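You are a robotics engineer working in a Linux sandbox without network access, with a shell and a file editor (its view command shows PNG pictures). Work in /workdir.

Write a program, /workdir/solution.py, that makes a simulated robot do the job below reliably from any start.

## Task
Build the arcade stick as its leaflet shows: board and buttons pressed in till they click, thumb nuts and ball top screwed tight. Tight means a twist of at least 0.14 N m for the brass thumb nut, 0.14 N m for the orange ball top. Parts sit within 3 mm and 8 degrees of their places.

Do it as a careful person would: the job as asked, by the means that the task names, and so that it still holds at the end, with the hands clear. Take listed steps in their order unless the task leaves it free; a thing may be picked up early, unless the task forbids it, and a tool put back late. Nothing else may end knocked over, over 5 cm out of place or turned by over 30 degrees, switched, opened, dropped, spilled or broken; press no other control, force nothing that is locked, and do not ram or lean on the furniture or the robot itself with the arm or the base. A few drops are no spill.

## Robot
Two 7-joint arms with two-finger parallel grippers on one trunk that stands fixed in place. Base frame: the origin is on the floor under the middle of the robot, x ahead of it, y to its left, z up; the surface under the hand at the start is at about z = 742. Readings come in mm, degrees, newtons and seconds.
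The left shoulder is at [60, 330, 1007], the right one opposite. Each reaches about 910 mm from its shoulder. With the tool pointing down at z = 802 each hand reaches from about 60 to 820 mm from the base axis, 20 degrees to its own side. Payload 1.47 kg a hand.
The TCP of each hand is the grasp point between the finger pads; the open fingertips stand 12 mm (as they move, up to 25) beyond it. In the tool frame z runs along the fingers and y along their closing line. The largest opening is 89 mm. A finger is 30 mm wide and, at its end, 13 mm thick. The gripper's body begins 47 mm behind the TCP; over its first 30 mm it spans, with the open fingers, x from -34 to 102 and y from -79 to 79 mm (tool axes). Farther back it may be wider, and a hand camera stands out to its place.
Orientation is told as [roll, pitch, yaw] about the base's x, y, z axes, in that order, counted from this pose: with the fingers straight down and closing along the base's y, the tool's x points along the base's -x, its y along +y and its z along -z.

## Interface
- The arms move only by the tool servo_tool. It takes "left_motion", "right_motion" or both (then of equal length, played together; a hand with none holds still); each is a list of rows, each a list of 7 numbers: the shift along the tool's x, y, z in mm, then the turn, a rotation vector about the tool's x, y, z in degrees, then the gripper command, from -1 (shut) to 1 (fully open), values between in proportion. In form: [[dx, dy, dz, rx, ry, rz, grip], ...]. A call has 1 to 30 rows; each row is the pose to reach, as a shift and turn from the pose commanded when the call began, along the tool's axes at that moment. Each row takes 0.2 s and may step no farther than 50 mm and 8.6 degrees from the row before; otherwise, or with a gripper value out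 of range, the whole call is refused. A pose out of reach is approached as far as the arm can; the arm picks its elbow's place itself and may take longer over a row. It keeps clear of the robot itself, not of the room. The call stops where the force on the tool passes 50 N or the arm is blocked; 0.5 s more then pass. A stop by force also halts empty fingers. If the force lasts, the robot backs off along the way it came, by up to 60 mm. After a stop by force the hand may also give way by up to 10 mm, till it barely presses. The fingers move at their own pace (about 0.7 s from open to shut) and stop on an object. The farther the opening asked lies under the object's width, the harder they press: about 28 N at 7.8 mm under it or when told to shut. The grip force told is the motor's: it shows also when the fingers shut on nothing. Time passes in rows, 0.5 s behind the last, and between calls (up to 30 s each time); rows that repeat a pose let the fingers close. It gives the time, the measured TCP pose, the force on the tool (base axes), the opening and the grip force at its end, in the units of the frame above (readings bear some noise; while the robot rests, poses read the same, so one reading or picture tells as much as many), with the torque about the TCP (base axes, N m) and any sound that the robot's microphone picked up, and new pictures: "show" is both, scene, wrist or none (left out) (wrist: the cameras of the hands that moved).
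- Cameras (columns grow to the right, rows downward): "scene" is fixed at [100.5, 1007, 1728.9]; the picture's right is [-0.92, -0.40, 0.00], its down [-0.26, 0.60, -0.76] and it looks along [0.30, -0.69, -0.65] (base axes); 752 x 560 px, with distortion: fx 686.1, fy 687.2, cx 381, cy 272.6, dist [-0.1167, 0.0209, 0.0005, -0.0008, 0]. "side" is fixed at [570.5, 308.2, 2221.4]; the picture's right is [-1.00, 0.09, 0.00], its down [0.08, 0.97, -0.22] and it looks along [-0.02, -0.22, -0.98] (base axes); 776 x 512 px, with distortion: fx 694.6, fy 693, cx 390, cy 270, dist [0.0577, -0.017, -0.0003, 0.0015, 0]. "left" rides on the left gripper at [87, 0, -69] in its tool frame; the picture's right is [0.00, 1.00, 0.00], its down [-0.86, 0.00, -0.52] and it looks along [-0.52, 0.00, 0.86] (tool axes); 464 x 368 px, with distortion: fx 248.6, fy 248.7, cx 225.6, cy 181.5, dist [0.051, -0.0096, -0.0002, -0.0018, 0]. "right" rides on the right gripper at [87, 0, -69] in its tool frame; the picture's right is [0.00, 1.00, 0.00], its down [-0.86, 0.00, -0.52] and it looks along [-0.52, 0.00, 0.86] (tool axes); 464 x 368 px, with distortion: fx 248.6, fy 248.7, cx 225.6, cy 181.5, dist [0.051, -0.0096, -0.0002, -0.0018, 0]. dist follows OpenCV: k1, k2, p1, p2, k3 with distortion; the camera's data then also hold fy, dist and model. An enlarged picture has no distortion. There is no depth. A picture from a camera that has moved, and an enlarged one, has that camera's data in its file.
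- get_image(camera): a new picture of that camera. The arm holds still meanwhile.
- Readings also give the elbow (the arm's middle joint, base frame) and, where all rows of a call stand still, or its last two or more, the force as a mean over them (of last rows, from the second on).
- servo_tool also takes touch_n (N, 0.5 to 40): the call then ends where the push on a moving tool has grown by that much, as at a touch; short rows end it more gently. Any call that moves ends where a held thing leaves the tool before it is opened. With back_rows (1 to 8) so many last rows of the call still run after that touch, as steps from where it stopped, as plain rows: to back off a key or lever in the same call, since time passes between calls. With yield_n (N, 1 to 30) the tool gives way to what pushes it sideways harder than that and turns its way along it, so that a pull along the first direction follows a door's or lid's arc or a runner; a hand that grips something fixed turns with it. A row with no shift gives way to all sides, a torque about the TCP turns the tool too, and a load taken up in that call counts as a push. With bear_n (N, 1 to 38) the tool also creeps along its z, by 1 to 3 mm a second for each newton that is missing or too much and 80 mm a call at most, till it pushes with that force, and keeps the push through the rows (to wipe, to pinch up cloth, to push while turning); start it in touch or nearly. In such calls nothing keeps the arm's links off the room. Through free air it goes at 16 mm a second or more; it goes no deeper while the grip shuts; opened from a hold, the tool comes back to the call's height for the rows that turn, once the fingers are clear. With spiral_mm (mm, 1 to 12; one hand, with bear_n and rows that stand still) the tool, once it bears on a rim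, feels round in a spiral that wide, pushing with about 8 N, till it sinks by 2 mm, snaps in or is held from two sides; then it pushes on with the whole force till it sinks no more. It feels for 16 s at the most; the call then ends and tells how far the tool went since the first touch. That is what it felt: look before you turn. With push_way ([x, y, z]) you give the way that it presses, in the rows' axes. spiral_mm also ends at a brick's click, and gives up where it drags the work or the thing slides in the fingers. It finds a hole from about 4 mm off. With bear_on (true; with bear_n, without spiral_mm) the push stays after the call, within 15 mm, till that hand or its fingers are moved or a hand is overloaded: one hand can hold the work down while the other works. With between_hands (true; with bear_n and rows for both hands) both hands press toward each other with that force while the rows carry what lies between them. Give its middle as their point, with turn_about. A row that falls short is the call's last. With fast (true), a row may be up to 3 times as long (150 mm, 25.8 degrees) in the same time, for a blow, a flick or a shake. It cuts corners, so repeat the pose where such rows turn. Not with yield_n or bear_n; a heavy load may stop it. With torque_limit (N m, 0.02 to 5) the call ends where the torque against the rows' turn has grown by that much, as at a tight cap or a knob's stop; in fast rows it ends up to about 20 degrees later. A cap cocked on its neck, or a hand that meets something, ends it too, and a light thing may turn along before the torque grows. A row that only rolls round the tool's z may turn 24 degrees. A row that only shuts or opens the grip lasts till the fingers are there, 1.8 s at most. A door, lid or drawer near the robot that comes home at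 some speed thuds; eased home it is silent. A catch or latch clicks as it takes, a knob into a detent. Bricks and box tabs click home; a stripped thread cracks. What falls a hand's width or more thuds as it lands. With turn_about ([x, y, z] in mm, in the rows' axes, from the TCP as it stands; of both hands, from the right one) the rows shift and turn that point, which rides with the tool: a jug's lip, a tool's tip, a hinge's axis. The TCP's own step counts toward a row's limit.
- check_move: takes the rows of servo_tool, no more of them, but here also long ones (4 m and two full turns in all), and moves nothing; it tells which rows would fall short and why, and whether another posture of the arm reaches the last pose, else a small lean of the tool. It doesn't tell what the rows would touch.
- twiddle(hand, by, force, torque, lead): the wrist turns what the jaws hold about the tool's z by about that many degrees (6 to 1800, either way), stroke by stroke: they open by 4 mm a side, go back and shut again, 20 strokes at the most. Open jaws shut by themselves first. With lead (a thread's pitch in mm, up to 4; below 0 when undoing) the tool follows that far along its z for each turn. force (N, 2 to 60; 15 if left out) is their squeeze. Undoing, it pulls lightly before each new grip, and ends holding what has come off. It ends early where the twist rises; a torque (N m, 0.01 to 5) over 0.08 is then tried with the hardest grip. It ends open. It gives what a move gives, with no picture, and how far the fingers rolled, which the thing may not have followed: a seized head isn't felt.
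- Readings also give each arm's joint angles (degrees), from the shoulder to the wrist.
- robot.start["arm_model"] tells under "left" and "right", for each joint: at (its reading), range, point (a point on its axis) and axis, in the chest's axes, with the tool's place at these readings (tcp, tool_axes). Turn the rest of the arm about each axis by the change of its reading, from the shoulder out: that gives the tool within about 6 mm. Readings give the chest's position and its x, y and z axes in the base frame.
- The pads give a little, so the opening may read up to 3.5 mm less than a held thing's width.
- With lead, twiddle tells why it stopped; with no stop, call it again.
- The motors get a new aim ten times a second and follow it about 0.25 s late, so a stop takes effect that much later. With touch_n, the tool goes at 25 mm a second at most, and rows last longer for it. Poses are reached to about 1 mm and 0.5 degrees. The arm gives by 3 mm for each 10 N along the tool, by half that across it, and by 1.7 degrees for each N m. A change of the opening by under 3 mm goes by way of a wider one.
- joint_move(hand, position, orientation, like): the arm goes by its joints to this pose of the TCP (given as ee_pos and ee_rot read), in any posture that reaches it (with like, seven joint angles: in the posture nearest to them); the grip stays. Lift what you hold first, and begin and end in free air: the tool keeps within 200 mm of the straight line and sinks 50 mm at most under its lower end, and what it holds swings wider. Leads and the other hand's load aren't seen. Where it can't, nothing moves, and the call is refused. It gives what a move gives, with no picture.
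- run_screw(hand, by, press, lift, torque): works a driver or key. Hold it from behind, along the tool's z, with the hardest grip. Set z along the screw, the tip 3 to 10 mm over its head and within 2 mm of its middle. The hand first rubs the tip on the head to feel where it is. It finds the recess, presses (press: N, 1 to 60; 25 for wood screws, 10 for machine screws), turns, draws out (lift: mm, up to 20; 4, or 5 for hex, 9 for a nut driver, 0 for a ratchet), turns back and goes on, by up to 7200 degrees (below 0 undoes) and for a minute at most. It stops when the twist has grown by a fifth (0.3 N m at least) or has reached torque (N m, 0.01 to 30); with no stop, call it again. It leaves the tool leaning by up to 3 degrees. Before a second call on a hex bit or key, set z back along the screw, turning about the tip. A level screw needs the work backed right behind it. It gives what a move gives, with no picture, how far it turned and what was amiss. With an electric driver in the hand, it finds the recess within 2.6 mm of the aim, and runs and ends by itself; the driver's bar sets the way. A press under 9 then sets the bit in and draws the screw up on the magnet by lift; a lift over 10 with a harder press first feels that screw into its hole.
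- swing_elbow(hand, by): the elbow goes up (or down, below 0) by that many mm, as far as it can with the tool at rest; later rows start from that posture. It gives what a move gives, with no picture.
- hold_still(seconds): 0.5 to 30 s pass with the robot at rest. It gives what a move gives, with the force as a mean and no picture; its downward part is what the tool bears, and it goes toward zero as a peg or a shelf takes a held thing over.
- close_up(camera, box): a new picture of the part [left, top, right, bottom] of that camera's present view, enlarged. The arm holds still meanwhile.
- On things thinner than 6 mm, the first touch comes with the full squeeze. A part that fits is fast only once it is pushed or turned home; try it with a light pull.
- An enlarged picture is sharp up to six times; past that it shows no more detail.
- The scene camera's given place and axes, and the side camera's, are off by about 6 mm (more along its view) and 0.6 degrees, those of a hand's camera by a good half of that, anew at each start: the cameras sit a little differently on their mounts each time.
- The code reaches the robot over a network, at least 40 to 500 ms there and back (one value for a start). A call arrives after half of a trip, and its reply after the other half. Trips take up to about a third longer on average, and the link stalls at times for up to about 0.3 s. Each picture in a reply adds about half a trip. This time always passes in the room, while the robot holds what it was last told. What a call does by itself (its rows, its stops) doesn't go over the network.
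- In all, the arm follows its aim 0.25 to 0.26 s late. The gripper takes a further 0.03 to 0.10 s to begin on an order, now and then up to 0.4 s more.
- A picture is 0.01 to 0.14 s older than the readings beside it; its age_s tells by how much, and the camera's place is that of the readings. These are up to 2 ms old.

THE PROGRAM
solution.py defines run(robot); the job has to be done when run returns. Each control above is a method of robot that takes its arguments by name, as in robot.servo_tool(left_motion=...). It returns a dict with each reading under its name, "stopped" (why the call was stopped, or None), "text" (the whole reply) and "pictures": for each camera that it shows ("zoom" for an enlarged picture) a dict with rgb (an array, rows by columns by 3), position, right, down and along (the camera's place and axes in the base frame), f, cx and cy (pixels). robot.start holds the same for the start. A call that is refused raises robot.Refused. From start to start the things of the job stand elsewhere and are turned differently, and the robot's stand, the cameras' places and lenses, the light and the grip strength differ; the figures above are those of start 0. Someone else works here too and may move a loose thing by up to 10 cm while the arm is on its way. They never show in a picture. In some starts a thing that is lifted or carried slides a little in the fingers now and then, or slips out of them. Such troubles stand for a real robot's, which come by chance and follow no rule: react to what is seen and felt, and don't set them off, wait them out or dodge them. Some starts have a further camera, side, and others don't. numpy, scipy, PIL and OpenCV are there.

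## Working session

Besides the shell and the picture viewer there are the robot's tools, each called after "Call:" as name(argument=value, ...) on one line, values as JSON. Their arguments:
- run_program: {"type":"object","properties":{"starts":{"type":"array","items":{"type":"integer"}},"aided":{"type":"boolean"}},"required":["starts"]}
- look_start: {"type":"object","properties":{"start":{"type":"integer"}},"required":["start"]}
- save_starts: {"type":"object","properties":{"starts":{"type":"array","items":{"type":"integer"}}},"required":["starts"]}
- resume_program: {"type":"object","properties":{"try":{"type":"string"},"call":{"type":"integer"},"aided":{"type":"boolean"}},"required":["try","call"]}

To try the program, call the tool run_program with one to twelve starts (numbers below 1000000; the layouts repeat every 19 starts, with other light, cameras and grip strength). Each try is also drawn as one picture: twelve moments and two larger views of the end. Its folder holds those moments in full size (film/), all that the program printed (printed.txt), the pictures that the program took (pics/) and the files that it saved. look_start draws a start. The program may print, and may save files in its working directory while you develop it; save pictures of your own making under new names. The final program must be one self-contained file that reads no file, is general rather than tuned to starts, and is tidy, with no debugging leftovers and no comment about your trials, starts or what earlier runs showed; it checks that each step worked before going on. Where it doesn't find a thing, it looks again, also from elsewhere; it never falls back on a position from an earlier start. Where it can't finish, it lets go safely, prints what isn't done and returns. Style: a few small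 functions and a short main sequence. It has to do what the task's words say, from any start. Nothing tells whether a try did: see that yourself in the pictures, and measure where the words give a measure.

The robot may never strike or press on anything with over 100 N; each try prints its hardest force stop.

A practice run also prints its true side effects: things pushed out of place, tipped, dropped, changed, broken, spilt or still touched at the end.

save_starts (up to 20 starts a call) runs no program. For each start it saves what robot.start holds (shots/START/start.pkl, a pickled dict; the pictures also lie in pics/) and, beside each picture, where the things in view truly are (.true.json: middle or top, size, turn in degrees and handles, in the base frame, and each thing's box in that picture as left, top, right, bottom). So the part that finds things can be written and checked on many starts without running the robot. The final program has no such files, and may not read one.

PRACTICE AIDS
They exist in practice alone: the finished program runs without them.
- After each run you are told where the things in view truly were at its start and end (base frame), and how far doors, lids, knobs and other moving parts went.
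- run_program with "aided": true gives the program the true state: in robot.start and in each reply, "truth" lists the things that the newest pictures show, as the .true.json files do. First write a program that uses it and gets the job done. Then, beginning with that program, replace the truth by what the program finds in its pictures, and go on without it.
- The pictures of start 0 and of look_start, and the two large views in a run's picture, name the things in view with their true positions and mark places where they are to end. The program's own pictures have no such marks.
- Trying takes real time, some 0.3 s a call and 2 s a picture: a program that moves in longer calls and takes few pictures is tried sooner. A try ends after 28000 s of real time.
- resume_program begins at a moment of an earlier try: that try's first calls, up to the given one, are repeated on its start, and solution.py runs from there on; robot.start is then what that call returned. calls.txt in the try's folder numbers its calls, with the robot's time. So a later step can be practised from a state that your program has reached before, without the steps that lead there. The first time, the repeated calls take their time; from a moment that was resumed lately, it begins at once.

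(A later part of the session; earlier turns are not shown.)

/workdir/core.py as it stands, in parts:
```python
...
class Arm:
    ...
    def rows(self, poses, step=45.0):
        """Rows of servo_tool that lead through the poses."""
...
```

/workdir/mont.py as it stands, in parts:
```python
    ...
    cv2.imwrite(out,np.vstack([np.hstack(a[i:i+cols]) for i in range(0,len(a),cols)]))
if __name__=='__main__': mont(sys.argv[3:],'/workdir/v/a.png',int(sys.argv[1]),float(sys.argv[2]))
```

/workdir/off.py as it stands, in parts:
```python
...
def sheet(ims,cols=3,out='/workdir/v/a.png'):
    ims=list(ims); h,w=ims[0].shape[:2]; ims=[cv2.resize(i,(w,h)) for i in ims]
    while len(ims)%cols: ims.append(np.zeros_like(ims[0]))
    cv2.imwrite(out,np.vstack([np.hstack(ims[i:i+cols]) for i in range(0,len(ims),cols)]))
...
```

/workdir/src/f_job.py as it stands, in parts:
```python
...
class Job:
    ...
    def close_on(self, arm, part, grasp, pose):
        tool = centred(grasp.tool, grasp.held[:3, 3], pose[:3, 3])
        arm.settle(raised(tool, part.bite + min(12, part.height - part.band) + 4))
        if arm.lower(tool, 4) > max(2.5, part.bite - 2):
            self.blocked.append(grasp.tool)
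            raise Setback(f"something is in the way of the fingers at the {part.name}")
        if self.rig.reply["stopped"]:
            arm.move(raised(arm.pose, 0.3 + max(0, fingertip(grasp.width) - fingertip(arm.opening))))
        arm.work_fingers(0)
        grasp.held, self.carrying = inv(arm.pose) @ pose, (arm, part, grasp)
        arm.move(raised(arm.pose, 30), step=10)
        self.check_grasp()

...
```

```bash
cd /workdir && cat > sheet.py <<'E'
import sys,cv2,numpy as np,os
# sheet.py WIDTH SCALE files... : packs pictures in rows, with names
W,sc=int(sys.argv[1]),float(sys.argv[2]); rows=[[]]
for f in sys.argv[3:]:
    im=cv2.imread(f); im=cv2.resize(im,None,fx=sc,fy=sc,interpolation=cv2.INTER_AREA)[:,:W].copy()
    t=f.split('start')[-1][:-4]; cv2.putText(im,t,(2,12),0,0.45,(0,0,0),3); cv2.putText(im,t,(2,12),0,0.45,(255,255,255),1)
    if sum(i.shape[1] for i in rows[-1])+im.shape[1]>W: rows.append([])
    rows[-1].append(im)
out=[]
for r in rows:
    h=max(i.shape[0] for i in r); r=np.hstack([np.pad(i,((0,h-i.shape[0]),(0,0),(0,0))) for i in r]); out.append(np.pad(r,((0,2),(0,W-r.shape[1]),(0,0))))
cv2.imwrite('/workdir/v/a.png',np.vstack(out))
E
for s in 0 2 11; do echo == $s; grep -E "^(STEP|SETBACK|  k)" runs/017_start$s/log.txt | sed 's/ tilt 0.0//' | cut -c1-120 | awk '/^  k/{printf "%s %s; ", $1,$3; next}{print "\n"$0}' | sed 's/check_grasp/cg/g' ; done
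```

```text
== 0
k002_cal_top 0.00; k003_cal_top 0.00; k004_id_case 0.70; 
STEP 0 lever unit (-80, -4, 7) t209 [752]
k005_id_case 0.68; k006_id_lever 0.63; k007_take_lever 0.04; 
SETBACK the lever unit has moved
k009_id_case 0.68; 
STEP 0 lever unit (-80, -4, 7) t379 [1157]
k010_id_case 0.72; k011_id_lever 0.57; k012_take_lever 0.72; k013_cg_lever 0.68; k014_cg_lever 0.60; k015_id_lever 0.57; 
STEP 1 board (40, 8, 13.5) t483 [1332]
k016_id_case 0.70; k017_id_board 0.64; k018_take_board 0.63; k019_cg_board 0.64; k020_cg_board 0.71; k021_id_board 0.66; 
STEP 2 top panel (0, 0, 50.0) t569 [2173]
k022_id_case 0.62; k023_id_top 0.82; k024_take_top 0.91; k025_cg_top 0.92; k026_cg_top 0.90; k027_id_top 0.84; 
STEP 3 thumb nut (-118, 68, 53.0) t669 [2326]
k028_id_thumb 0.00; 
SETBACK the thumb nut isn't where it was expected
k030_id_top 0.89; 
STEP 3 thumb nut (-118, 68, 53.0) t873 [2710]
k031_id_thumb 0.44; k032_take_thumb 0.50; k033_cg_thumb 0.58; k034_insert_top 0.80; k035_cg_thumb 0.51; k036_id_thumb 0.43; k037_id_thumb 0.60; k038_id_thumb 0.54; k039_id_thumb 0.58; 
STEP 4 thumb nut (-118, -68, 53.0) t1287 [3557]
k040_id_thumb 0.57; k041_take_thumb 0.57; k042_cg_thumb 0.36; k043_id_thumb 0.55; k044_take_thumb 0.49; k045_cg_thumb 0.59; k046_insert_top 0.87; k047_cg_thumb 0.54; k048_id_thumb 0.61; 
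STEP 5 thumb nut (118, 68, 53.0) t1469 [3855]
k049_id_thumb 0.47; k050_take_thumb 0.54; k051_cg_thumb 0.62; k052_insert_top 0.86; k053_cg_thumb 0.67; k054_id_thumb 0.61; 
STEP 6 thumb nut (118, -68, 53.0) t1581 [4023]
k055_id_thumb 0.27; 
SETBACK the thumb nut isn't where it was expected
k057_id_top 0.83; 
STEP 6 thumb nut (118, -68, 53.0) t1798 [4355]
k058_id_thumb 0.39; == 2
k002_cal_top 0.00; k003_cal_top 0.00; k004_id_case 0.68; 
STEP 0 lever unit (-80, -4, 7) t200 [726]
k005_id_case 0.74; k006_id_lever 0.62; k007_take_lever 0.63; k008_cg_lever 0.70; k009_cg_lever 0.69; k010_id_lever 0.59; 
STEP 1 board (40, 8, 13.5) t279 [930]
k011_id_case 0.69; k012_id_board 0.69; k013_take_board 0.63; k014_cg_board 0.66; k015_cg_board 0.78; k016_id_board 0.62; 
STEP 2 top panel (0, 0, 50.0) t343 [1039]
k017_id_case 0.64; k018_id_top 0.88; k019_take_top 0.90; k020_cg_top 0.88; k021_cg_top 0.88; k022_id_top 0.82; 
STEP 3 thumb nut (-118, 68, 53.0) t403 [1136]
k023_id_thumb 0.41; k024_take_thumb 0.46; k025_cg_thumb 0.47; k026_insert_top 0.83; k027_cg_thumb 0.68; k028_id_thumb 0.47; k029_id_thumb 0.52; k030_id_thumb 0.51; k031_id_thumb 0.54; k032_id_thumb 0.56; k033_id_thumb 0.53; k034_id_thumb 0.56; k035_id_thumb 0.48; k036_id_thumb 0.37; 
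SETBACK the thumb nut doesn't come tight

STEP 3 thumb nut (-118, 68, 53.0) t1247 [3478]
k038_id_thumb 0.66; k039_id_thumb 0.52; k040_id_thumb 0.61; k041_id_thumb 0.61; k042_id_thumb 0.61; k043_id_thumb 0.56; k044_id_thumb 0.49; k045_id_thumb 0.41; k046_id_thumb 0.60; 
SETBACK the thumb nut doesn't come tight

STEP 3 thumb nut (-118, 68, 53.0) t2103 [4922]
k048_id_thumb 0.53; k049_id_thumb 0.64; k050_id_thumb 0.71; k051_id_thumb 0.70; k052_id_thumb 0.44; 
STEP 4 thumb nut (-118, -68, 53.0) t2513 [5673]
k053_id_thumb 0.60; k054_take_thumb 0.55; k055_cg_thumb 0.73; k056_id_thumb 0.46; k057_take_thumb 0.48; k058_cg_thumb 0.54; k059_insert_top 0.83; k060_cg_thumb 0.61; k061_id_thumb 0.55; 
STEP 5 thumb nut (118, 68, 53.0) t2690 [6021]
k062_id_thumb 0.00; 
SETBACK the thumb nut isn't where it was expected
k064_id_top 0.83; 
STEP 5 thumb nut (118, 68, 53.0) t2875 [6411]
k065_id_thumb 0.49; k066_take_thumb 0.43; k067_cg_thumb 0.55; k068_id_thumb 0.35; k069_take_thumb 0.54; k070_cg_thumb 0.67; k071_insert_top 0.87; k072_cg_thumb 0.70; k073_id_thumb 0.55; 
STEP 6 thumb nut (118, -68, 53.0) t3027 [6657]
k074_id_thumb 0.49; k075_take_thumb 0.48; k076_cg_thumb 0.65; k077_insert_top 0.85; k078_cg_thumb 0.59; k079_id_thumb 0.65; 
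STEP 7 red button (-10, 5, 28.5) t3110 [6799]
k080_id_red 0.63; k081_take_red 0.73; k082_cg_red 0.52; k083_insert_top 0.79; k084_cg_red 0.52; k085_id_red 0.45; k086_take_red 0.26; 
SETBACK the red button has moved
== 11
k002_cal_top 0.00; k003_cal_top 0.00; k004_id_case 0.70; 
STEP 0 lever unit (-80, -4, 7) t213 [789]
k005_id_case 0.70; k006_id_lever 0.59; k007_take_lever 0.66; k008_cg_lever 0.58; k009_cg_lever 0.59; k010_id_lever 0.62; k011_take_lever 0.63; k012_cg_lever 0.60; k013_cg_lever 0.59; k014_id_lever 0.61; 
STEP 1 board (40, 8, 13.5) t347 [1045]
k015_id_case 0.69; k016_id_board 0.70; k017_take_board 0.65; k018_cg_board 0.60; k019_cg_board 0.55; k020_id_board 0.61; 
STEP 2 top panel (0, 0, 50.0) t420 [1149]
k021_id_case 0.63; k022_id_top 0.68; k023_take_top 0.91; k024_cg_top 0.93; k025_cg_top 0.90; k026_id_top 0.87; 
STEP 3 thumb nut (-118, 68, 53.0) t492 [1251]
k027_id_thumb 0.43; k028_take_thumb 0.53; k029_cg_thumb 0.57; k030_insert_top 0.84; k031_cg_thumb 0.57; k032_id_thumb 0.56; k033_id_thumb 0.64; k034_id_thumb 0.65; k035_id_thumb 0.60; k036_id_thumb 0.49; 
STEP 4 thumb nut (-118, -68, 53.0) t1017 [2878]
k037_id_thumb 0.53; k038_take_thumb 0.54; k039_cg_thumb 0.64; k040_insert_top 0.84; k041_cg_thumb 0.61; k042_id_thumb 0.58; 
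STEP 5 thumb nut (118, 68, 53.0) t1128 [3068]
k043_id_thumb 0.46; k044_take_thumb 0.43; k045_cg_thumb 0.50; k046_id_thumb 0.65; k047_take_thumb 0.46; k048_cg_thumb 0.60; k049_insert_top 0.84; k050_cg_thumb 0.57; k051_id_thumb 0.54; 
STEP 6 thumb nut (118, -68, 53.0) t1289 [3306]
k052_id_thumb 0.69; k053_take_thumb 0.54; k054_cg_thumb 0.55; k055_id_thumb 0.65; k056_take_thumb 0.54; k057_cg_thumb 0.51; k058_insert_top 0.85; k059_cg_thumb 0.54; k060_id_thumb 0.55; 
STEP 7 red button (-10, 5, 28.5) t1469 [3601]
k061_id_red 0.59; k062_take_red 0.70; k063_cg_red 0.55; k064_insert_top 0.78; k065_cg_red 0.50; k066_id_red 0.43; k067_take_red 0.13; 
SETBACK the red button has moved
k069_id_top 0.80; 
STEP 7 red button (-10, 5, 28.5) t1750 [4050]
k070_id_red 0.44; k071_take_red 0.67; k072_cg_red 0.53; k073_insert_top 0.76; k074_cg_red 0.57; k075_id_red 0.16; 
SETBACK the red button isn't where it was expected
k077_id_top 0.78; 
STEP 7 red button (-10, 5, 28.5) t2043 [4526]
k078_id_red 0.08; 
SETBACK the red button isn't where it was expected
k080_id_top 0.81; 
STEP 7 red button (-10, 5, 28.5) t2240 [4839]
k081_id_red 0.36; k082_take_red 0.24; 
SETBACK the red button has moved
```

```bash
cd /workdir && awk '/^STEP 5/,/^STEP 6/' runs/017_start0/log.txt | cut -c1-260; awk '/^STEP 3.*t873/,/^STEP 4/' runs/017_start0/log.txt | awk '/k036/,/DONE/' | cut -c1-230
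```

```text
STEP 5 thumb nut (118, 68, 53.0) t1469 [3855]
   options inspect [(21, 'l', 105, 0), (21, 'l', 120, 0), (21, 'l', 90, 0), (21, 'l', 135, 0)]
    t1482 [3866] l travel<go_to_best<best [407.8, 245.6, 893.1] [-0.2, -0.1, 104.8] F[-0.9, 0.1, -0.6] o88.8 j[101, -74, -70, 140, -64, 90, -11] 
    t1484 [3868] l travel<go_to_best<best [407.2, 247.2, 878.1] [-0.2, -0.2, 104.9] F[-0.2, 0.1, 0.2] o88.8 j[101, -74, -72, 141, -66, 88, -11] 
   options inspect [(6, 'l', 45, 0), (7, 'l', 165, 0), (8, 'l', 180, 0), (10, 'l', -165, 0)]
    t1490 [3876] l travel<go_to_best<best [377.1, 256.4, 891.2] [-0.2, 0.2, 45.3] F[-0.5, 0.4, -0.2] o88.8 j[99, -84, -66, 145, -67, 98, -68] 
    t1492 [3879] l travel<go_to_best<best [376.0, 255.5, 878.3] [-0.2, 0.3, 44.9] F[-0.3, -0.1, 0.4] o88.8 j[99, -85, -68, 146, -69, 97, -68] 
  k049_id_thumb q 0.47 [400.07, 278.24, 742.0] yaw -150.0 tilt 0.0 moved [0.07, 0.24, 0.0]
   options take [(20, 'r', -45, 0, True), (20, 'r', -15, 0, True), (20, 'r', -60, 0, True), (20, 'r', -30, 0, True)]
    t1502 [3893] l park<use<go_to_best [348.7, 519.1, 1009.5] [-0.1, -0.4, 103.3] F[-0.1, -0.2, -0.2] o88.8 j[66, -82, -51, 128, -58, 114, -53] 
    t1508 [3901] r travel<go_to_best<best [399.3, 278.3, 889.8] [-0.2, 0.2, -44.9] F[-1.2, 0.0, -0.7] o88.7 j[61, 55, -1, 47, 1, 78, -75] 
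    t1511 [3904] r travel<go_to_best<best [402.0, 276.5, 816.8] [0.1, 0.0, -45.0] F[0.5, 0.7, -0.5] o88.7 j[61, 57, 0, 56, 0, 67, -74] 
    t1513 [3907] r work_fingers<take<mount<mount [402.0, 276.6, 817.0] [0.1, 0.0, -45.0] F[0.1, -0.7, -0.4] o35.7 j[61, 57, 0, 56, 0, 67, -74] 
  k050_take_thumb q 0.54 [399.96, 278.21, 742.0] yaw -150.0 tilt 0.0 moved [-0.11, -0.03, 0.0]
    t1518 [3913] r settle<close_on<take [399.4, 279.3, 786.0] [0.1, 0.0, -45.0] F[-0.8, -0.6, 0.8] o35.7 j[62, 60, -3, 56, 2, 64, -75] 
    t1520 [3915] r settle<close_on<take [399.6, 278.4, 784.8] [0.1, 0.0, -45.0] F[0.0, -0.6, -0.9] o35.7 j[62, 59, -3, 57, 2, 64, -75] 
    t1522 [3918] r settle<close_on<take [400.7, 279.1, 785.3] [0.1, 0.0, -45.0] F[0.4, -0.3, 0.6] o35.7 j[62, 60, -3, 56, 2, 64, -75] 
    t1524 [3920] r settle<close_on<take [400.0, 277.4, 783.3] [0.1, 0.0, -45.0] F[-0.1, 0.7, 0.1] o35.7 j[62, 59, -3, 57, 2, 64, -75] 
    t1526 [3923] r settle<close_on<take [400.6, 278.2, 783.9] [-0.2, -0.2, -44.9] F[-0.1, 0.6, -0.2] o35.7 j[62, 60, -3, 56, 2, 65, -75] 
    t1528 [3925] r settle<close_on<take [400.5, 278.3, 782.9] [-0.2, -0.2, -44.9] F[-0.7, -0.3, -0.2] o35.7 j[62, 60, -3, 56, 2, 65, -75] 
    t1531 [3928] r lower<close_on<take [399.9, 278.8, 771.2] [-0.2, -0.2, -44.9] F[0.4, 0.0, -0.1] o35.7 j[62, 61, -2, 56, 2, 64, -75] 
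    t1533 [3931] r work_fingers<close_on<take<mount [400.0, 278.7, 771.1] [-0.2, -0.2, -44.9] F[0.4, 0.1, 0.1] o21.9 j[62, 61, -2, 56, 2, 64, -75] 
    t1535 [3935] r close_on<take<mount [399.4, 278.4, 800.8] [-0.3, -0.2, -44.9] F[-0.4, 0.5, 0.2] o21.9 j[62, 58, -2, 55, 2, 66, -75] 
  k051_check_grasp_thumb q 0.62 [399.72, 277.8, 771.7] yaw -150.0 tilt 0.1 moved [0.39, -0.08, -0.0]
      free 3 q 0.68 [400.08, 277.8, 771.43] yaw -150.0 tilt 1.1 moved [0.76, -0.08, -0.27]
      free 8 q 0.71 [400.08, 277.74, 771.4] yaw -150.0 tilt 0.9 moved [0.75, -0.14, -0.3]
   options insert [(0, 'r', -89, 0), (0, 'r', -104, 0), (1, 'r', -74, 0), (1, 'r', -119, 0)]
    t1544 [3949] r travel<go_to_best<best [442.9, -280.5, 890.5] [-0.1, -0.2, -89.4] F[0.5, -0.8, -0.8] o21.9 j[37, -11, -29, 141, -7, 49, -78] 
    t1546 [3954] r travel<go_to_best<best [443.5, -278.1, 850.8] [-0.1, -0.2, -89.3] F[0.0, -0.1, -0.3] o21.9 j[37, -6, -29, 144, -4, 42, -80] 
  k052_insert_top q 0.86 [374.44, -163.01, 792.0] yaw -89.4 tilt 0.0 moved [-0.09, -0.2, -0.0]
  k053_check_grasp_thumb q 0.67 [443.43, -278.73, 821.7] yaw 165.6 tilt 0.1 moved [0.02, 0.02, 0.0]
      free 3 q 0.67 [443.58, -278.43, 821.94] yaw 165.6 tilt 0.9 moved [0.17, 0.32, 0.24]
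      free 8 q 0.62 [443.55, -278.8, 821.72] yaw 165.6 tilt 0.7 moved [0.14, -0.05, 0.02]
    t1552 [3965] r settle<insert<mount [444.1, -280.6, 841.9] [-0.1, -0.2, -89.4] F[-0.2, -0.4, -0.8] o21.9 j[37, -4, -30, 144, -4, 40, -80] 
    t1554 [3969] r settle<insert<mount [443.6, -279.4, 841.7] [-0.3, 0.3, -89.3] F[-0.6, -0.1, 0.1] o21.9 j[37, -4, -30, 144, -3, 40, -81] 
    t1556 [3973] r lower<insert<mount [444.2, -279.5, 835.8] [-0.3, 0.2, -89.3] F[-0.5, -0.5, 0.7] o21.9 j[37, -3, -30, 144, -2, 39, -82] stopped in row 5 (right hand): the force on the tool changed by as much as was asked; the commanded pose now lies on the r
    t1565 [3993] r bear<insert<mount<mount [442.0, -281.2, 828.1] [1.0, 0.4, -89.3] F[0.8, -0.3, 0.5] o21.6 j[36, -3, -29, 146, -2, 36, -82] the right tool went since the first touch: [-1.6, -0.9, -0.7] | stopped in row 6 (right hand): it sank and bears again,
    t1567 [3997] r work_fingers<let_go<release<insert [442.0, -281.2, 828.1] [1.0, 0.4, -89.3] F[0.2, 0.0, 0.0] o31.4 j[36, -3, -29, 146, -2, 36, -82] 
    t1570 [4000] r let_go<release<insert [442.4, -281.1, 853.0] [1.1, 0.4, -89.3] F[0.6, 1.0, -0.4] o31.4 j[36, -7, -28, 145, -5, 40, -80] 
   options inspect [(4, 'r', -90, 0), (5, 'r', -75, 0), (6, 'r', -105, 0), (6, 'r', -60, 0)]
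    t1574 [4005] r travel<go_to_best<best [446.1, -247.7, 928.9] [-0.2, 0.1, -89.8] F[0.2, -0.2, -0.1] o88.6 j[37, -13, -24, 136, -6, 56, -73] 
   options inspect [(6, 'r', -150, 0), (8, 'r', -165, 0), (9, 'r', -30, 0), (9, 'r', 180, 0)]
    t1581 [4015] r travel<go_to_best<best [472.9, -267.1, 928.8] [0.0, -0.2, -150.0] F[-0.2, 0.8, 0.5] o88.6 j[29, -8, -20, 131, -3, 56, -19] 
  k054_id_thumb q 0.61 [442.64, -281.35, 800.01] yaw -89.4 tilt 0.0 moved [-1.11, -1.11, 1.01]
DONE thumb nut case [374.44, -163.01, 742.0] yaw -89.4 tilt 0.0
STEP 6 thumb nut (118, -68, 53.0) t1581 [4023]
  k036_id_thumb q 0.43 [441.61, -45.55, 800.29] yaw -89.4 tilt 0.0 moved [-0.13, -0.49, 1.29]
    t974 [2898] l travel<screw<screw [441.6, -45.6, 891.3] [0.1, 0.0, 125.7] F[-1.0, 0.5, -0.2] o33.5 j[169, -33, -115, 107, -34, 62, 13] 
    t976 [2902] l travel<screw<screw [442.1, -45.9, 864.5] [0.0, 0.1, 125.6] F[0.4, -0.6, 0.1] o33.5 j[169, -38, -115, 108, -40, 61, 16] 
    t979 [2906] l settle<screw<screw [440.9, -46.2, 845.6] [0.0, 0.1, 125.5] F[0.6, -1.0, 0.0] o33.5 j[170, -40, -116, 109, -42, 59, 18] 
    t981 [2909] l settle<screw<screw [442.0, -45.7, 844.4] [0.1, 0.1, 125.5] F[-1.3, 0.4, 0.0] o33.5 j[170, -40, -116, 109, -42, 59, 18] 
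    t983 [2913] l settle<screw<screw [441.5, -44.8, 843.4] [0.0, 0.0, 125.5] F[0.2, -0.3, 0.4] o33.5 j[170, -40, -116, 109, -42, 59, 18] 
    t985 [2916] l settle<screw<screw [442.0, -45.8, 843.3] [0.0, -0.4, 125.0] F[0.0, -0.2, -0.4] o33.5 j[171, -40, -117, 108, -42, 60, 17] 
    t987 [2919] l settle<screw<screw [441.4, -45.0, 841.6] [0.0, 0.0, 125.5] F[-0.3, -0.6, 0.5] o33.5 j[170, -40, -116, 109, -42, 59, 18] 
    t989 [2922] l settle<screw<screw [441.5, -45.1, 841.6] [0.0, 0.1, 125.5] F[-0.3, 0.4, -0.1] o33.5 j[170, -40, -116, 109, -42, 59, 18] 
    t992 [2927] l lower<screw<screw [441.6, -45.2, 831.2] [0.1, 0.0, 125.5] F[-0.4, -0.5, -0.9] o33.5 j[171, -41, -118, 109, -43, 58, 18] 
    t994 [2931] l work_fingers<screw<screw<fasten [441.4, -45.4, 831.3] [-0.4, 0.1, 125.6] F[1.3, -0.6, 0.4] o21.8 j[171, -41, -118, 109, -44, 58, 19] 
    t996 [2940] l bear<screw<screw<fasten [441.4, -45.4, 831.3] [-0.4, 0.1, 125.5] F[0.0, 0.7, 2.6] o21.8 j[171, -41, -118, 109, -44, 58, 19] 
    t1058 [3084] l twiddle<<genexpr><screw<screw<fast [441.0, -45.2, 828.3] [-0.3, -0.2, -55.2] F[0.6, 0.6, -1.0] o32.3 j[162, -67, -96, 107, -69, 78, -150] fingers rolled: 1080.0 | strokes: 7
    t1060 [3088] l work_fingers<let_go<screw<screw [441.0, -45.2, 828.3] [-0.3, -0.2, -55.2] F[-0.7, 0.6, -0.3] o42.2 j[162, -67, -96, 107, -69, 78, -150] 
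    t1063 [3091] l let_go<screw<screw [440.9, -45.9, 853.9] [-0.3, -0.3, -55.2] F[-0.2, 0.1, 0.4] o42.2 j[161, -66, -93, 106, -67, 80, -151] 
   options inspect [(14, 'l', -135, 0), (14, 'l', -150, 0), (14, 'l', -165, 0), (15, 'l', -120, 0)]
    check left_ left hand would fall short: row 3, 4, 5 (row 3: joint 7 at its end (1 is at the shoulder); short by 9.0 mm and 146.0 degrees; another posture of the arm reaches the last pose)
    check left_ left hand would fall short: row 4, 5 (row 4: joint 7 at its end (1 is at the shoulder); short by 5.0 mm and 69.0 degrees; another posture of the arm reaches the last pose)
    check left_ left hand would fall short: row 4, 5 (row 4: joint 7 at its end (1 is at the shoulder); short by 5.0 mm and 85.0 degrees; another posture of the arm reaches the last pose)
    check left_ left hand would fall short: row 3, 4, 5 (row 3: joint 7 at its end (1 is at the shoulder); short by 9.0 mm and 136.0 degrees; another posture of the arm reaches the last pose)
    check left_ left hand would fall short: row 4, 5 (row 4: joint 7 at its end (1 is at the shoulder); short by 6.0 mm and 100.0 degrees; another posture of the arm reaches the last pose)
    check left_ left hand would fall short: row 4, 5 (row 4: joint 7 at its end (1 is at the shoulder); short by 7.0 mm and 115.0 degrees; another posture of the arm reaches the last pose)
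    check left_ left hand would fall short: row 4, 5 (row 4: joint 1, 7 at its end (1 is at the shoulder); short by 9.0 mm and 129.0 degrees; another posture of the arm reaches the last pose)
    check left_ left hand would fall short: row 4, 5 (row 4: joint 7 at its end (1 is at the shoulder); short by 9.0 mm and 144.0 degrees; another posture of the arm reaches the last pose)
    t1080 [3124] l travel<go_to_best<best [453.7, -68.1, 923.9] [0.1, -0.3, 83.7] F[0.4, -0.7, -0.1] o88.6 j[170, -44, -106, 96, -44, 75, -24] 
    t1082 [3128] l travel<go_to_best<best [456.5, -73.5, 933.2] [-0.1, 0.0, 119.7] F[0.0, 0.0, -0.6] o88.6 j[173, -40, -111, 95, -38, 73, 9] 
   options inspect [(5, 'l', 60, 0), (6, 'l', 45, 0), (7, 'l', 30, 0), (9, 'l', 180, 0)]
    t1089 [3138] l travel<go_to_best<best [424.5, -72.7, 932.8] [-0.2, 0.0, 59.9] F[0.8, 0.1, 0.0] o88.6 j[167, -45, -99, 100, -46, 76, -42] 
  k037_id_thumb q 0.60 [441.85, -45.38, 797.62] yaw 0.0 tilt 0.0 moved [0.24, 0.17, 0.53]
    t1099 [3156] l travel<screw<screw [441.7, -45.3, 892.4] [0.0, 0.1, 125.8] F[-0.1, -0.3, -0.9] o33.4 j[167, -37, -111, 106, -38, 65, 16] 
    t1102 [3159] l travel<screw<screw [442.1, -45.1, 861.5] [0.0, 0.0, 125.2] F[1.4, 0.7, 0.5] o33.4 j[168, -39, -114, 108, -41, 62, 17] 
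    t1104 [3163] l settle<screw<screw [441.8, -45.8, 841.6] [0.0, -0.1, 125.8] F[-0.5, 0.7, -0.4] o33.4 j[170, -40, -116, 109, -42, 59, 18] 
    t1106 [3166] l settle<screw<screw [442.2, -45.8, 842.1] [0.0, 0.0, 125.3] F[-1.1, 0.7, 0.0] o33.4 j[170, -40, -116, 108, -42, 59, 18] 
    t1108 [3169] l settle<screw<screw [441.9, -44.9, 841.0] [0.0, 0.0, 125.3] F[-0.1, 0.1, 0.3] o33.4 j[170, -40, -116, 109, -43, 59, 18] 
    t1110 [3172] l settle<screw<screw [442.4, -45.9, 840.0] [0.0, 0.0, 125.8] F[1.1, 0.2, -0.6] o33.4 j[170, -40, -116, 108, -43, 59, 18] 
    t1112 [3174] l settle<screw<screw [441.1, -45.4, 839.7] [0.1, -0.1, 125.3] F[0.8, 0.8, -0.4] o33.4 j[170, -40, -116, 109, -43, 59, 18] 
    t1114 [3177] l settle<screw<screw [441.1, -45.3, 839.7] [0.0, -0.1, 125.9] F[0.0, 0.2, 0.3] o33.4 j[170, -40, -116, 109, -43, 59, 18] 
    t1117 [3180] l lower<screw<screw [441.5, -45.3, 827.6] [0.1, -0.1, 125.8] F[0.0, 0.4, 0.2] o33.4 j[171, -42, -118, 109, -44, 58, 19] 
    t1119 [3184] l work_fingers<screw<screw<fasten [441.8, -45.1, 827.8] [0.0, -0.1, 125.8] F[1.1, -1.0, 0.4] o21.6 j[171, -42, -118, 109, -44, 58, 19] 
    t1122 [3193] l bear<screw<screw<fasten [441.8, -45.1, 827.8] [0.1, 0.0, 125.8] F[-0.3, 1.7, 2.6] o21.6 j[171, -42, -117, 109, -44, 58, 19] 
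    t1183 [3354] l twiddle<<genexpr><screw<screw<fast [442.2, -45.5, 824.9] [0.2, -0.1, -55.7] F[0.1, 0.0, 0.4] o32.7 j[162, -67, -96, 107, -70, 78, -150] fingers rolled: 1080.0 | strokes: 7
    t1185 [3358] l work_fingers<let_go<screw<screw [442.2, -45.5, 824.9] [0.2, -0.1, -55.7] F[-0.5, 0.1, 0.1] o42.3 j[162, -67, -96, 107, -70, 78, -150] 
    t1188 [3361] l let_go<screw<screw [441.2, -45.5, 850.1] [0.2, -0.1, -55.7] F[-0.1, -0.5, 0.8] o42.3 j[162, -66, -94, 106, -68, 80, -151] 
   options inspect [(14, 'l', -135, 0), (14, 'l', -150, 0), (15, 'l', -165, 0), (15, 'l', -120, 0)]
    check left_ left hand would fall short: row 3, 4, 5 (row 3: joint 7 at its end (1 is at the shoulder); short by 9.0 mm and 147.0 degrees; another posture of the arm reaches the last pose)
    check left_ left hand would fall short: row 4, 5 (row 4: joint 7 at its end (1 is at the shoulder); short by 4.0 mm and 69.0 degrees; another posture of the arm reaches the last pose)
    check left_ left hand would fall short: row 4, 5 (row 4: joint 7 at its end (1 is at the shoulder); short by 5.0 mm and 85.0 degrees; another posture of the arm reaches the last pose)
    check left_ left hand would fall short: row 3, 4, 5 (row 3: joint 7 at its end (1 is at the shoulder); short by 9.0 mm and 136.0 degrees; another posture of the arm reaches the last pose)
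    check left_ left hand would fall short: row 4, 5 (row 4: joint 7 at its end (1 is at the shoulder); short by 7.0 mm and 100.0 degrees; another posture of the arm reaches the last pose)
    check left_ left hand would fall short: row 4, 5 (row 4: joint 7 at its end (1 is at the shoulder); short by 7.0 mm and 115.0 degrees; another posture of the arm reaches the last pose)
    check left_ left hand would fall short: row 4, 5 (row 4: joint 1, 7 at its end (1 is at the shoulder); short by 9.0 mm and 129.0 degrees; another posture of the arm reaches the last pose)
    check left_ left hand would fall short: row 4, 5 (row 4: joint 7 at its end (1 is at the shoulder); short by 8.0 mm and 144.0 degrees; another posture of the arm reaches the last pose)
    t1204 [3396] l travel<go_to_best<best [454.7, -67.6, 922.4] [0.3, -0.1, 83.6] F[-0.5, 0.4, 0.2] o88.9 j[170, -44, -106, 96, -44, 75, -24] 
    t1206 [3401] l travel<go_to_best<best [456.9, -73.6, 931.6] [-0.2, 0.0, 120.0] F[-0.1, -0.6, -0.2] o88.9 j[173, -40, -111, 95, -39, 73, 10] 
   options inspect [(5, 'l', 60, 0), (6, 'l', 45, 0), (7, 'l', 30, 0), (9, 'l', 180, 0)]
    t1214 [3416] l travel<go_to_best<best [425.2, -73.1, 930.6] [-0.1, 0.1, 59.9] F[0.1, -0.7, 0.9] o88.9 j[167, -46, -99, 100, -47, 76, -42] 
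  k038_id_thumb q 0.54 [441.94, -45.04, 794.31] yaw -0.0 tilt 0.0 moved [0.09, 0.34, -0.69]
    t1223 [3432] l travel<screw<screw [441.6, -45.2, 892.2] [0.1, 0.0, 125.5] F[-0.2, 0.2, -0.3] o33.4 j[167, -37, -111, 106, -38, 65, 16] 
    t1225 [3435] l travel<screw<screw [442.1, -43.4, 858.1] [0.1, 0.0, 125.4] F[0.1, 0.5, 0.7] o33.4 j[168, -40, -114, 108, -42, 61, 17] 
    t1228 [3439] l settle<screw<screw [442.0, -45.4, 838.6] [0.1, 0.0, 125.4] F[-0.1, 0.1, 0.9] o33.4 j[170, -40, -117, 109, -42, 59, 18] 
    t1230 [3442] l settle<screw<screw [442.6, -45.0, 838.8] [-0.4, 0.1, 125.9] F[0.0, 0.1, -0.1] o33.4 j[170, -40, -117, 109, -43, 58, 19] 
    t1232 [3444] l settle<screw<screw [441.9, -45.4, 837.3] [0.1, 0.0, 125.4] F[-0.4, 0.5, 0.0] o33.4 j[170, -40, -117, 109, -43, 58, 18] 
    t1234 [3447] l settle<screw<screw [441.8, -45.4, 837.3] [0.1, 0.0, 125.4] F[0.3, -0.4, 0.0] o33.4 j[170, -40, -117, 109, -43, 58, 18] 
    t1236 [3451] l settle<screw<screw [441.6, -45.5, 836.2] [0.1, 0.0, 125.4] F[0.3, -0.3, -0.5] o33.4 j[170, -41, -117, 109, -43, 58, 18] 
    t1238 [3454] l settle<screw<screw [441.4, -45.0, 836.2] [0.1, 0.0, 126.0] F[-0.1, 1.0, 0.6] o33.4 j[170, -40, -117, 109, -43, 58, 18] 
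    t1241 [3458] l lower<screw<screw [441.3, -44.2, 824.1] [0.1, -0.1, 125.9] F[0.5, 0.0, 0.3] o33.4 j[171, -42, -118, 109, -44, 57, 19] 
    t1243 [3462] l work_fingers<screw<screw<fasten [441.5, -44.2, 824.4] [0.1, 0.0, 125.9] F[-0.3, -0.6, 1.2] o21.5 j[171, -42, -118, 109, -44, 57, 19] 
    t1246 [3472] l bear<screw<screw<fasten [441.5, -44.1, 824.4] [0.2, 0.0, 125.9] F[0.6, 2.0, 3.4] o21.5 j[171, -42, -118, 109, -44, 57, 19] 
    t1261 [3506] l twiddle<<genexpr><screw<screw<fast [442.0, -45.1, 824.6] [-0.2, -0.3, 144.1] F[-0.2, -0.5, 0.2] o32.3 j[172, -41, -119, 109, -44, 58, 37] fingers rolled: 38.0 | strokes: 2 | stopped: the twist at the wrist rose 
    t1272 [3529] l twiddle<<genexpr><screw<screw<fast [441.7, -44.8, 824.6] [-0.2, -0.4, 138.3] F[-0.7, -1.0, 0.3] o32.3 j[171, -42, -117, 109, -45, 58, 32] fingers rolled: 2.0 | strokes: 2 | stopped: the twist at the wrist rose t
    t1274 [3531] l work_fingers<let_go<screw<screw [441.7, -44.8, 824.6] [-0.2, -0.4, 138.3] F[-0.2, -0.2, 0.1] o42.4 j[171, -42, -117, 109, -45, 58, 32] 
    t1277 [3535] l let_go<screw<screw [442.6, -45.1, 849.9] [-0.2, -0.3, 138.2] F[-0.4, -0.4, 0.2] o42.4 j[169, -41, -114, 108, -43, 61, 31] 
   options inspect [(7, 'l', 135, 0), (7, 'l', 120, 0), (8, 'l', 105, 0), (8, 'l', 90, 0)]
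    t1281 [3540] l travel<go_to_best<best [462.1, -68.6, 930.4] [-0.2, 0.0, 135.2] F[1.0, -1.0, 0.0] o88.3 j[172, -40, -111, 95, -39, 73, 25] 
   options inspect [(5, 'l', 75, 0), (6, 'l', 60, 0), (7, 'l', 45, 0), (8, 'l', 30, 0)]
    t1287 [3550] l travel<go_to_best<best [433.2, -76.5, 931.7] [-0.1, 0.1, 75.0] F[1.0, 0.2, -0.4] o88.3 j[169, -46, -100, 98, -47, 77, -28] 
  k039_id_thumb q 0.58 [442.35, -45.32, 795.08] yaw 30.0 tilt 0.0 moved [0.41, -0.28, 0.08]
DONE thumb nut case [374.88, -163.72, 742.0] yaw -89.4 tilt 0.0
```

```bash
cd /workdir && grep -h -o "heard: [a-z ,]*" runs/017*/log.txt | sort | uniq -c; for s in 2 15 17 11; do echo == $s; grep "twiddle" runs/017_start$s/log.txt | sed 's/.*fingers rolled: //' | cut -c1-40 | tr '\n' ';' | sed 's/ | stopped: the twist[a-z ]*/ T/g; s/ | strokes//g' | cut -c1-700; echo; done; awk '/^STEP 7/,0' runs/017_start2/log.txt | head -42| cut -c1-240; grep -A3 "k010_id_lever" runs/017_start11/log.txt | cut -c1-200;  grep "k005_id" runs/017_start11/log.txt | cut -c1-200
```

```text
      3 heard: snap
      7 heard: snap 
== 2
1080.0: 7;1220.0: 9 | stopped: it turns ;245.0: 4 | stopped: it turns t;245.0: 4 | stopped: it turns t;425.0: 7 | stopped: it turns t;245.0: 4 | stopped: it turns t;271.0: 4 | stopped: it turns t;245.0: 4 | stopped: it turns t;847.0: 7;457.0: 5 | stopped: it turns t;441.0: 5 | stopped: it turns t;261.0: 4 | stopped: it turns t;441.0: 5 | stopped: it turns t;750.0: 7 | stopped: it turns t;1070.0: 7;235.0: 4 | stopped: it turns t;601.0: 9 | stopped: it turns t;189.0: 4 | stopped: it turns t;163.0: 4 | stopped: it turns t;693.0: 8 T;92.0: 2 T;

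== 15
1090.0: 7;1090.0: 7;265.0: 6 | stopped: it turns t;203.0: 4 | stopped: it turns t;203.0: 4 | stopped: it turns t;265.0: 6 | stopped: it turns t;203.0: 4 | stopped: it turns t;203.0: 4 | stopped: it turns t;888.0: 8;559.0: 10 | stopped: it turns ;716.0: 9 | stopped: it turns t;975.0: 10;559.0: 10 | stopped: it turns ;770.0: 9;559.0: 8 | stopped: it turns t;739.0: 7 | stopped: it turns t;379.0: 7 | stopped: it turns t;379.0: 7 | stopped: it turns t;559.0: 8 | stopped: it turns t;791.0: 9 | stopped: it turns t;431.0: 5 | stopped: it turns t;790.0: 9 | stopped: it turns t;1060.0: 7;353.0: 5 | stopped: it turns t;

== 17
1080.0: 7;

== 11
1070.0: 7;1070.0: 7;441.0: 10 T;729.0: 8;17.0: 2 T;31.0: 2 T;

STEP 7 red button (-10, 5, 28.5) t3110 [6799]
   options inspect [(23, 'r', -45, 0), (24, 'r', -30, 0), (26, 'r', -60, 0), (28, 'r', 90, 0)]
    t3121 [6811] r travel<go_to_best<best [562.0, -179.0, 895.3] [-0.3, -0.1, -60.7] F[1.0, 0.2, 0.2] o88.6 j[133, -74, -81, 105, -72, 94, -60] 
    t3123 [6814] r travel<go_to_best<best [584.2, -163.7, 892.1] [0.1, 0.2, -44.9] F[-0.1, 0.3, 1.2] o88.6 j[138, -75, -83, 99, -74, 95, -77] 
    t3125 [6816] r travel<go_to_best<best [584.5, -165.1, 887.8] [0.3, -0.3, -45.0] F[-0.2, -0.4, -0.6] o88.6 j[138, -75, -83, 100, -74, 94, -76] 
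   options inspect [(25, 'r', 90, 0), (26, 'r', 75, 0), (30, 'r', 105, 0), (35, 'r', 60, 0)]
    check right right hand would fall short: row 4, 5 (row 4: joint 7 at its end (1 is at the shoulder); short by 3.0 mm and 41.0 degrees; another posture of the arm reaches the last pose)
    check right right hand would fall short: row 4, 5 (row 4: joint 7 at its end (1 is at the shoulder); short by 1.0 mm and 25.0 degrees; another posture of the arm reaches the last pose)
    check right right hand would fall short: row 4, 5 (row 4: joint 7 at its end (1 is at the shoulder); short by 4.0 mm and 56.0 degrees; another posture of the arm reaches the last pose)
    check right right hand would fall short: row 4, 5 (row 4: joint 7 at its end (1 is at the shoulder); short by 0.0 mm and 9.0 degrees; another posture of the arm reaches the last pose)
    check right right hand would fall short: row 4, 5 (row 4: joint 7 at its end (1 is at the shoulder); short by 7.0 mm and 61.0 degrees; another posture of the arm reaches the last pose)
    check right right hand would fall short: row 4, 5 (row 4: joint 7 at its end (1 is at the shoulder); short by 5.0 mm and 45.0 degrees; another posture of the arm reaches the last pose)
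    check right right hand would fall short: row 4, 5 (row 4: joint 7 at its end (1 is at the shoulder); short by 9.0 mm and 77.0 degrees; another posture of the arm reaches the last pose)
    check right right hand would fall short: row 4, 5 (row 4: joint 7 at its end (1 is at the shoulder); short by 3.0 mm and 28.0 degrees; another posture of the arm reaches the last pose)
    t3140 [6850] r travel<go_to_best<best [636.3, -185.5, 891.8] [0.0, -0.3, 180.0] F[-0.2, -0.2, -0.3] o88.6 j[143, -66, -94, 87, -66, 88, 48] 
  k080_id_red q 0.63 [606.52, -185.33, 742.0] yaw 0.0 tilt 0.0 moved [0.52, 0.67, 0.0]
   options take [(5, 'r', -75, 0, True), (6, 'r', -120, 0, True), (6, 'r', -30, 0, True), (8, 'r', 150, 0, True)]
    t3153 [6870] r travel<go_to_best<best [606.3, -185.3, 891.8] [0.3, 0.1, -74.9] F[0.8, 0.1, 0.4] o88.6 j[138, -74, -84, 95, -73, 94, -51] 
    t3155 [6873] r travel<go_to_best<best [606.6, -185.9, 831.9] [0.0, -0.3, -75.0] F[-0.4, -0.4, -0.4] o88.6 j[137, -77, -90, 98, -77, 88, -50] 
    t3157 [6876] r work_fingers<take<mount<mount [606.1, -186.2, 832.2] [-0.4, 0.0, -75.1] F[-0.2, 0.3, -0.2] o47.1 j[137, -77, -90, 98, -77, 88, -50] 
  k081_take_red q 0.73 [606.68, -185.85, 742.0] yaw 0.0 tilt 0.0 moved [0.16, -0.52, 0.0]
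    t3161 [6882] r settle<close_on<take [607.2, -185.5, 805.5] [0.0, -0.3, -75.1] F[-0.4, -0.1, 0.6] o47.1 j[137, -79, -92, 99, -80, 87, -49] 
    t3163 [6885] r settle<close_on<take [606.7, -186.2, 804.5] [0.4, 0.1, -74.6] F[0.1, -0.8, 0.1] o47.1 j[137, -80, -92, 99, -80, 86, -50] 
    t3166 [6888] r lower<close_on<take [606.7, -186.0, 786.6] [0.4, 0.1, -74.6] F[0.2, -0.3, 0.4] o47.1 j[137, -81, -94, 100, -82, 85, -50] 
    t3169 [6891] r work_fingers<close_on<take<mount [606.8, -186.0, 786.7] [0.4, 0.1, -74.6] F[0.1, -0.5, -0.1] o32.5 j[137, -81, -94, 100, -82, 85, -50] 
    t3171 [6896] r close_on<take<mount [607.1, -185.7, 815.8] [0.3, 0.0, -74.6] F[0.6, -0.2, 0.3] o32.5 j[137, -78, -91, 99, -79, 87, -50] 
  k082_check_grasp_red q 0.52 [607.13, -185.51, 771.1] yaw 0.1 tilt 0.1 moved [0.21, 0.14, 0.0]
      free 3 q 0.50 [607.46, -185.82, 771.08] yaw 0.0 tilt 0.9 moved [0.54, -0.17, -0.02]
      free 8 q 0.46 [607.39, -185.73, 772.38] yaw 0.1 tilt 5.2 moved [0.47, -0.08, 1.28]
   options insert [(0, 'r', -72, 0), (0, 'r', -87, 0), (1, 'r', -57, 0), (1, 'r', -102, 0)]
    t3177 [6907] r travel<go_to_best<best [390.1, -170.4, 895.5] [0.5, 0.3, -72.4] F[0.7, -0.8, 1.0] o32.5 j[115, -76, -70, 138, -66, 92, -31] 
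    t3179 [6911] r travel<go_to_best<best [387.2, -172.5, 852.8] [0.3, 0.1, -72.0] F[0.2, -0.2, -0.4] o32.5 j[114, -77, -76, 142, -72, 88, -30] 
  k083_insert_top q 0.79 [384.23, -182.02, 792.0] yaw -87.3 tilt 0.0 moved [0.69, -0.06, 0.0]
  k084_check_grasp_red q 0.52 [387.19, -172.2, 808.1] yaw 2.7 tilt 0.1 moved [-0.01, 0.03, 0.0]
      free 3 q 0.65 [386.86, -170.99, 809.06] yaw 2.7 tilt 0.5 moved [-0.34, 1.24, 0.96]
      free 8 q 0.47 [387.21, -171.85, 809.72] yaw 2.7 tilt 4.5 moved [0.01, 0.38, 1.62]
    t3184 [6921] r settle<insert<mount [388.3, -173.1, 843.7] [0.3, -0.6, -72.0] F[0.2, 0.5, -0.6] o32.5 j[115, -77, -78, 142, -73, 88, -30] 
    t3186 [6925] r settle<insert<mount [388.4, -173.0, 843.7] [0.3, -0.6, -72.0] F[-0.7, -0.5, 0.1] o32.5 j[115, -77, -78, 142, -73, 88, -30] 
    t3188 [6928] r settle<insert<mount [388.4, -173.1, 842.1] [-0.1, -0.3, -72.0] F[-0.3, 0.1, -0.8] o32.5 j[115, -77, -78, 142, -73, 87, -30] 
    t3190 [6931] r settle<insert<mount [388.9, -173.7, 842.3] [0.6, -0.2, -72.0] F[0.1, -0.4, 0.0] o32.5 j[114, -77, -78, 142, -73, 87, -30] 
    t3192 [6934] r settle<insert<mount [389.0, -173.1, 840.6] [0.3, -0.6, -72.0] F[0.1, -0.4, 0.1] o32.5 j[115, -77, -78, 142, -73, 87, -30] 
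    t3194 [6939] r lower<insert<mount [388.7, -172.4, 828.6] [0.3, -0.6, -72.0] F[0.2, 1.0, -0.2] o32.5 j[115, -78, -80, 142, -75, 87, -30] 
  k010_id_lever q 0.62 [316.83, -203.17, 750.0] yaw 88.9 tilt 0.0 moved [-2.89, 0.52, 1.0]
   options take [(1189, 'r', -91, 0, True), (1191, 'r', 179, 0, True), (1191, 'l', 89, 0, True), (1193, 'l', 179, 0, True)]
    t305 [962] r travel<go_to_best<best [316.3, -203.2, 893.0] [0.1, 0.0, -91.3] F[0.4, -0.1, 0.8] o88.2 j[-14, -40, 39, 158, 29, 59, -86] 
    t306 [964] r travel<go_to_best<best [316.9, -203.8, 841.8] [0.1, 0.0, -91.4] F[-0.5, -0.5, 0.2] o88.2 j[-14, -32, 44, 162, 31, 47, -85] 
  k005_id_case q 0.70 [320.15, -283.79, 742.0] yaw -92.6 tilt 0.0 moved [-0.1, 0.17, -0.0]
```

```bash
cd /workdir && python3 sheet.py 1860 1 runs/017_start2/k08[0-6]*.jpg runs/017_start11/k06[67]*.jpg
```

```text
(no output)
```

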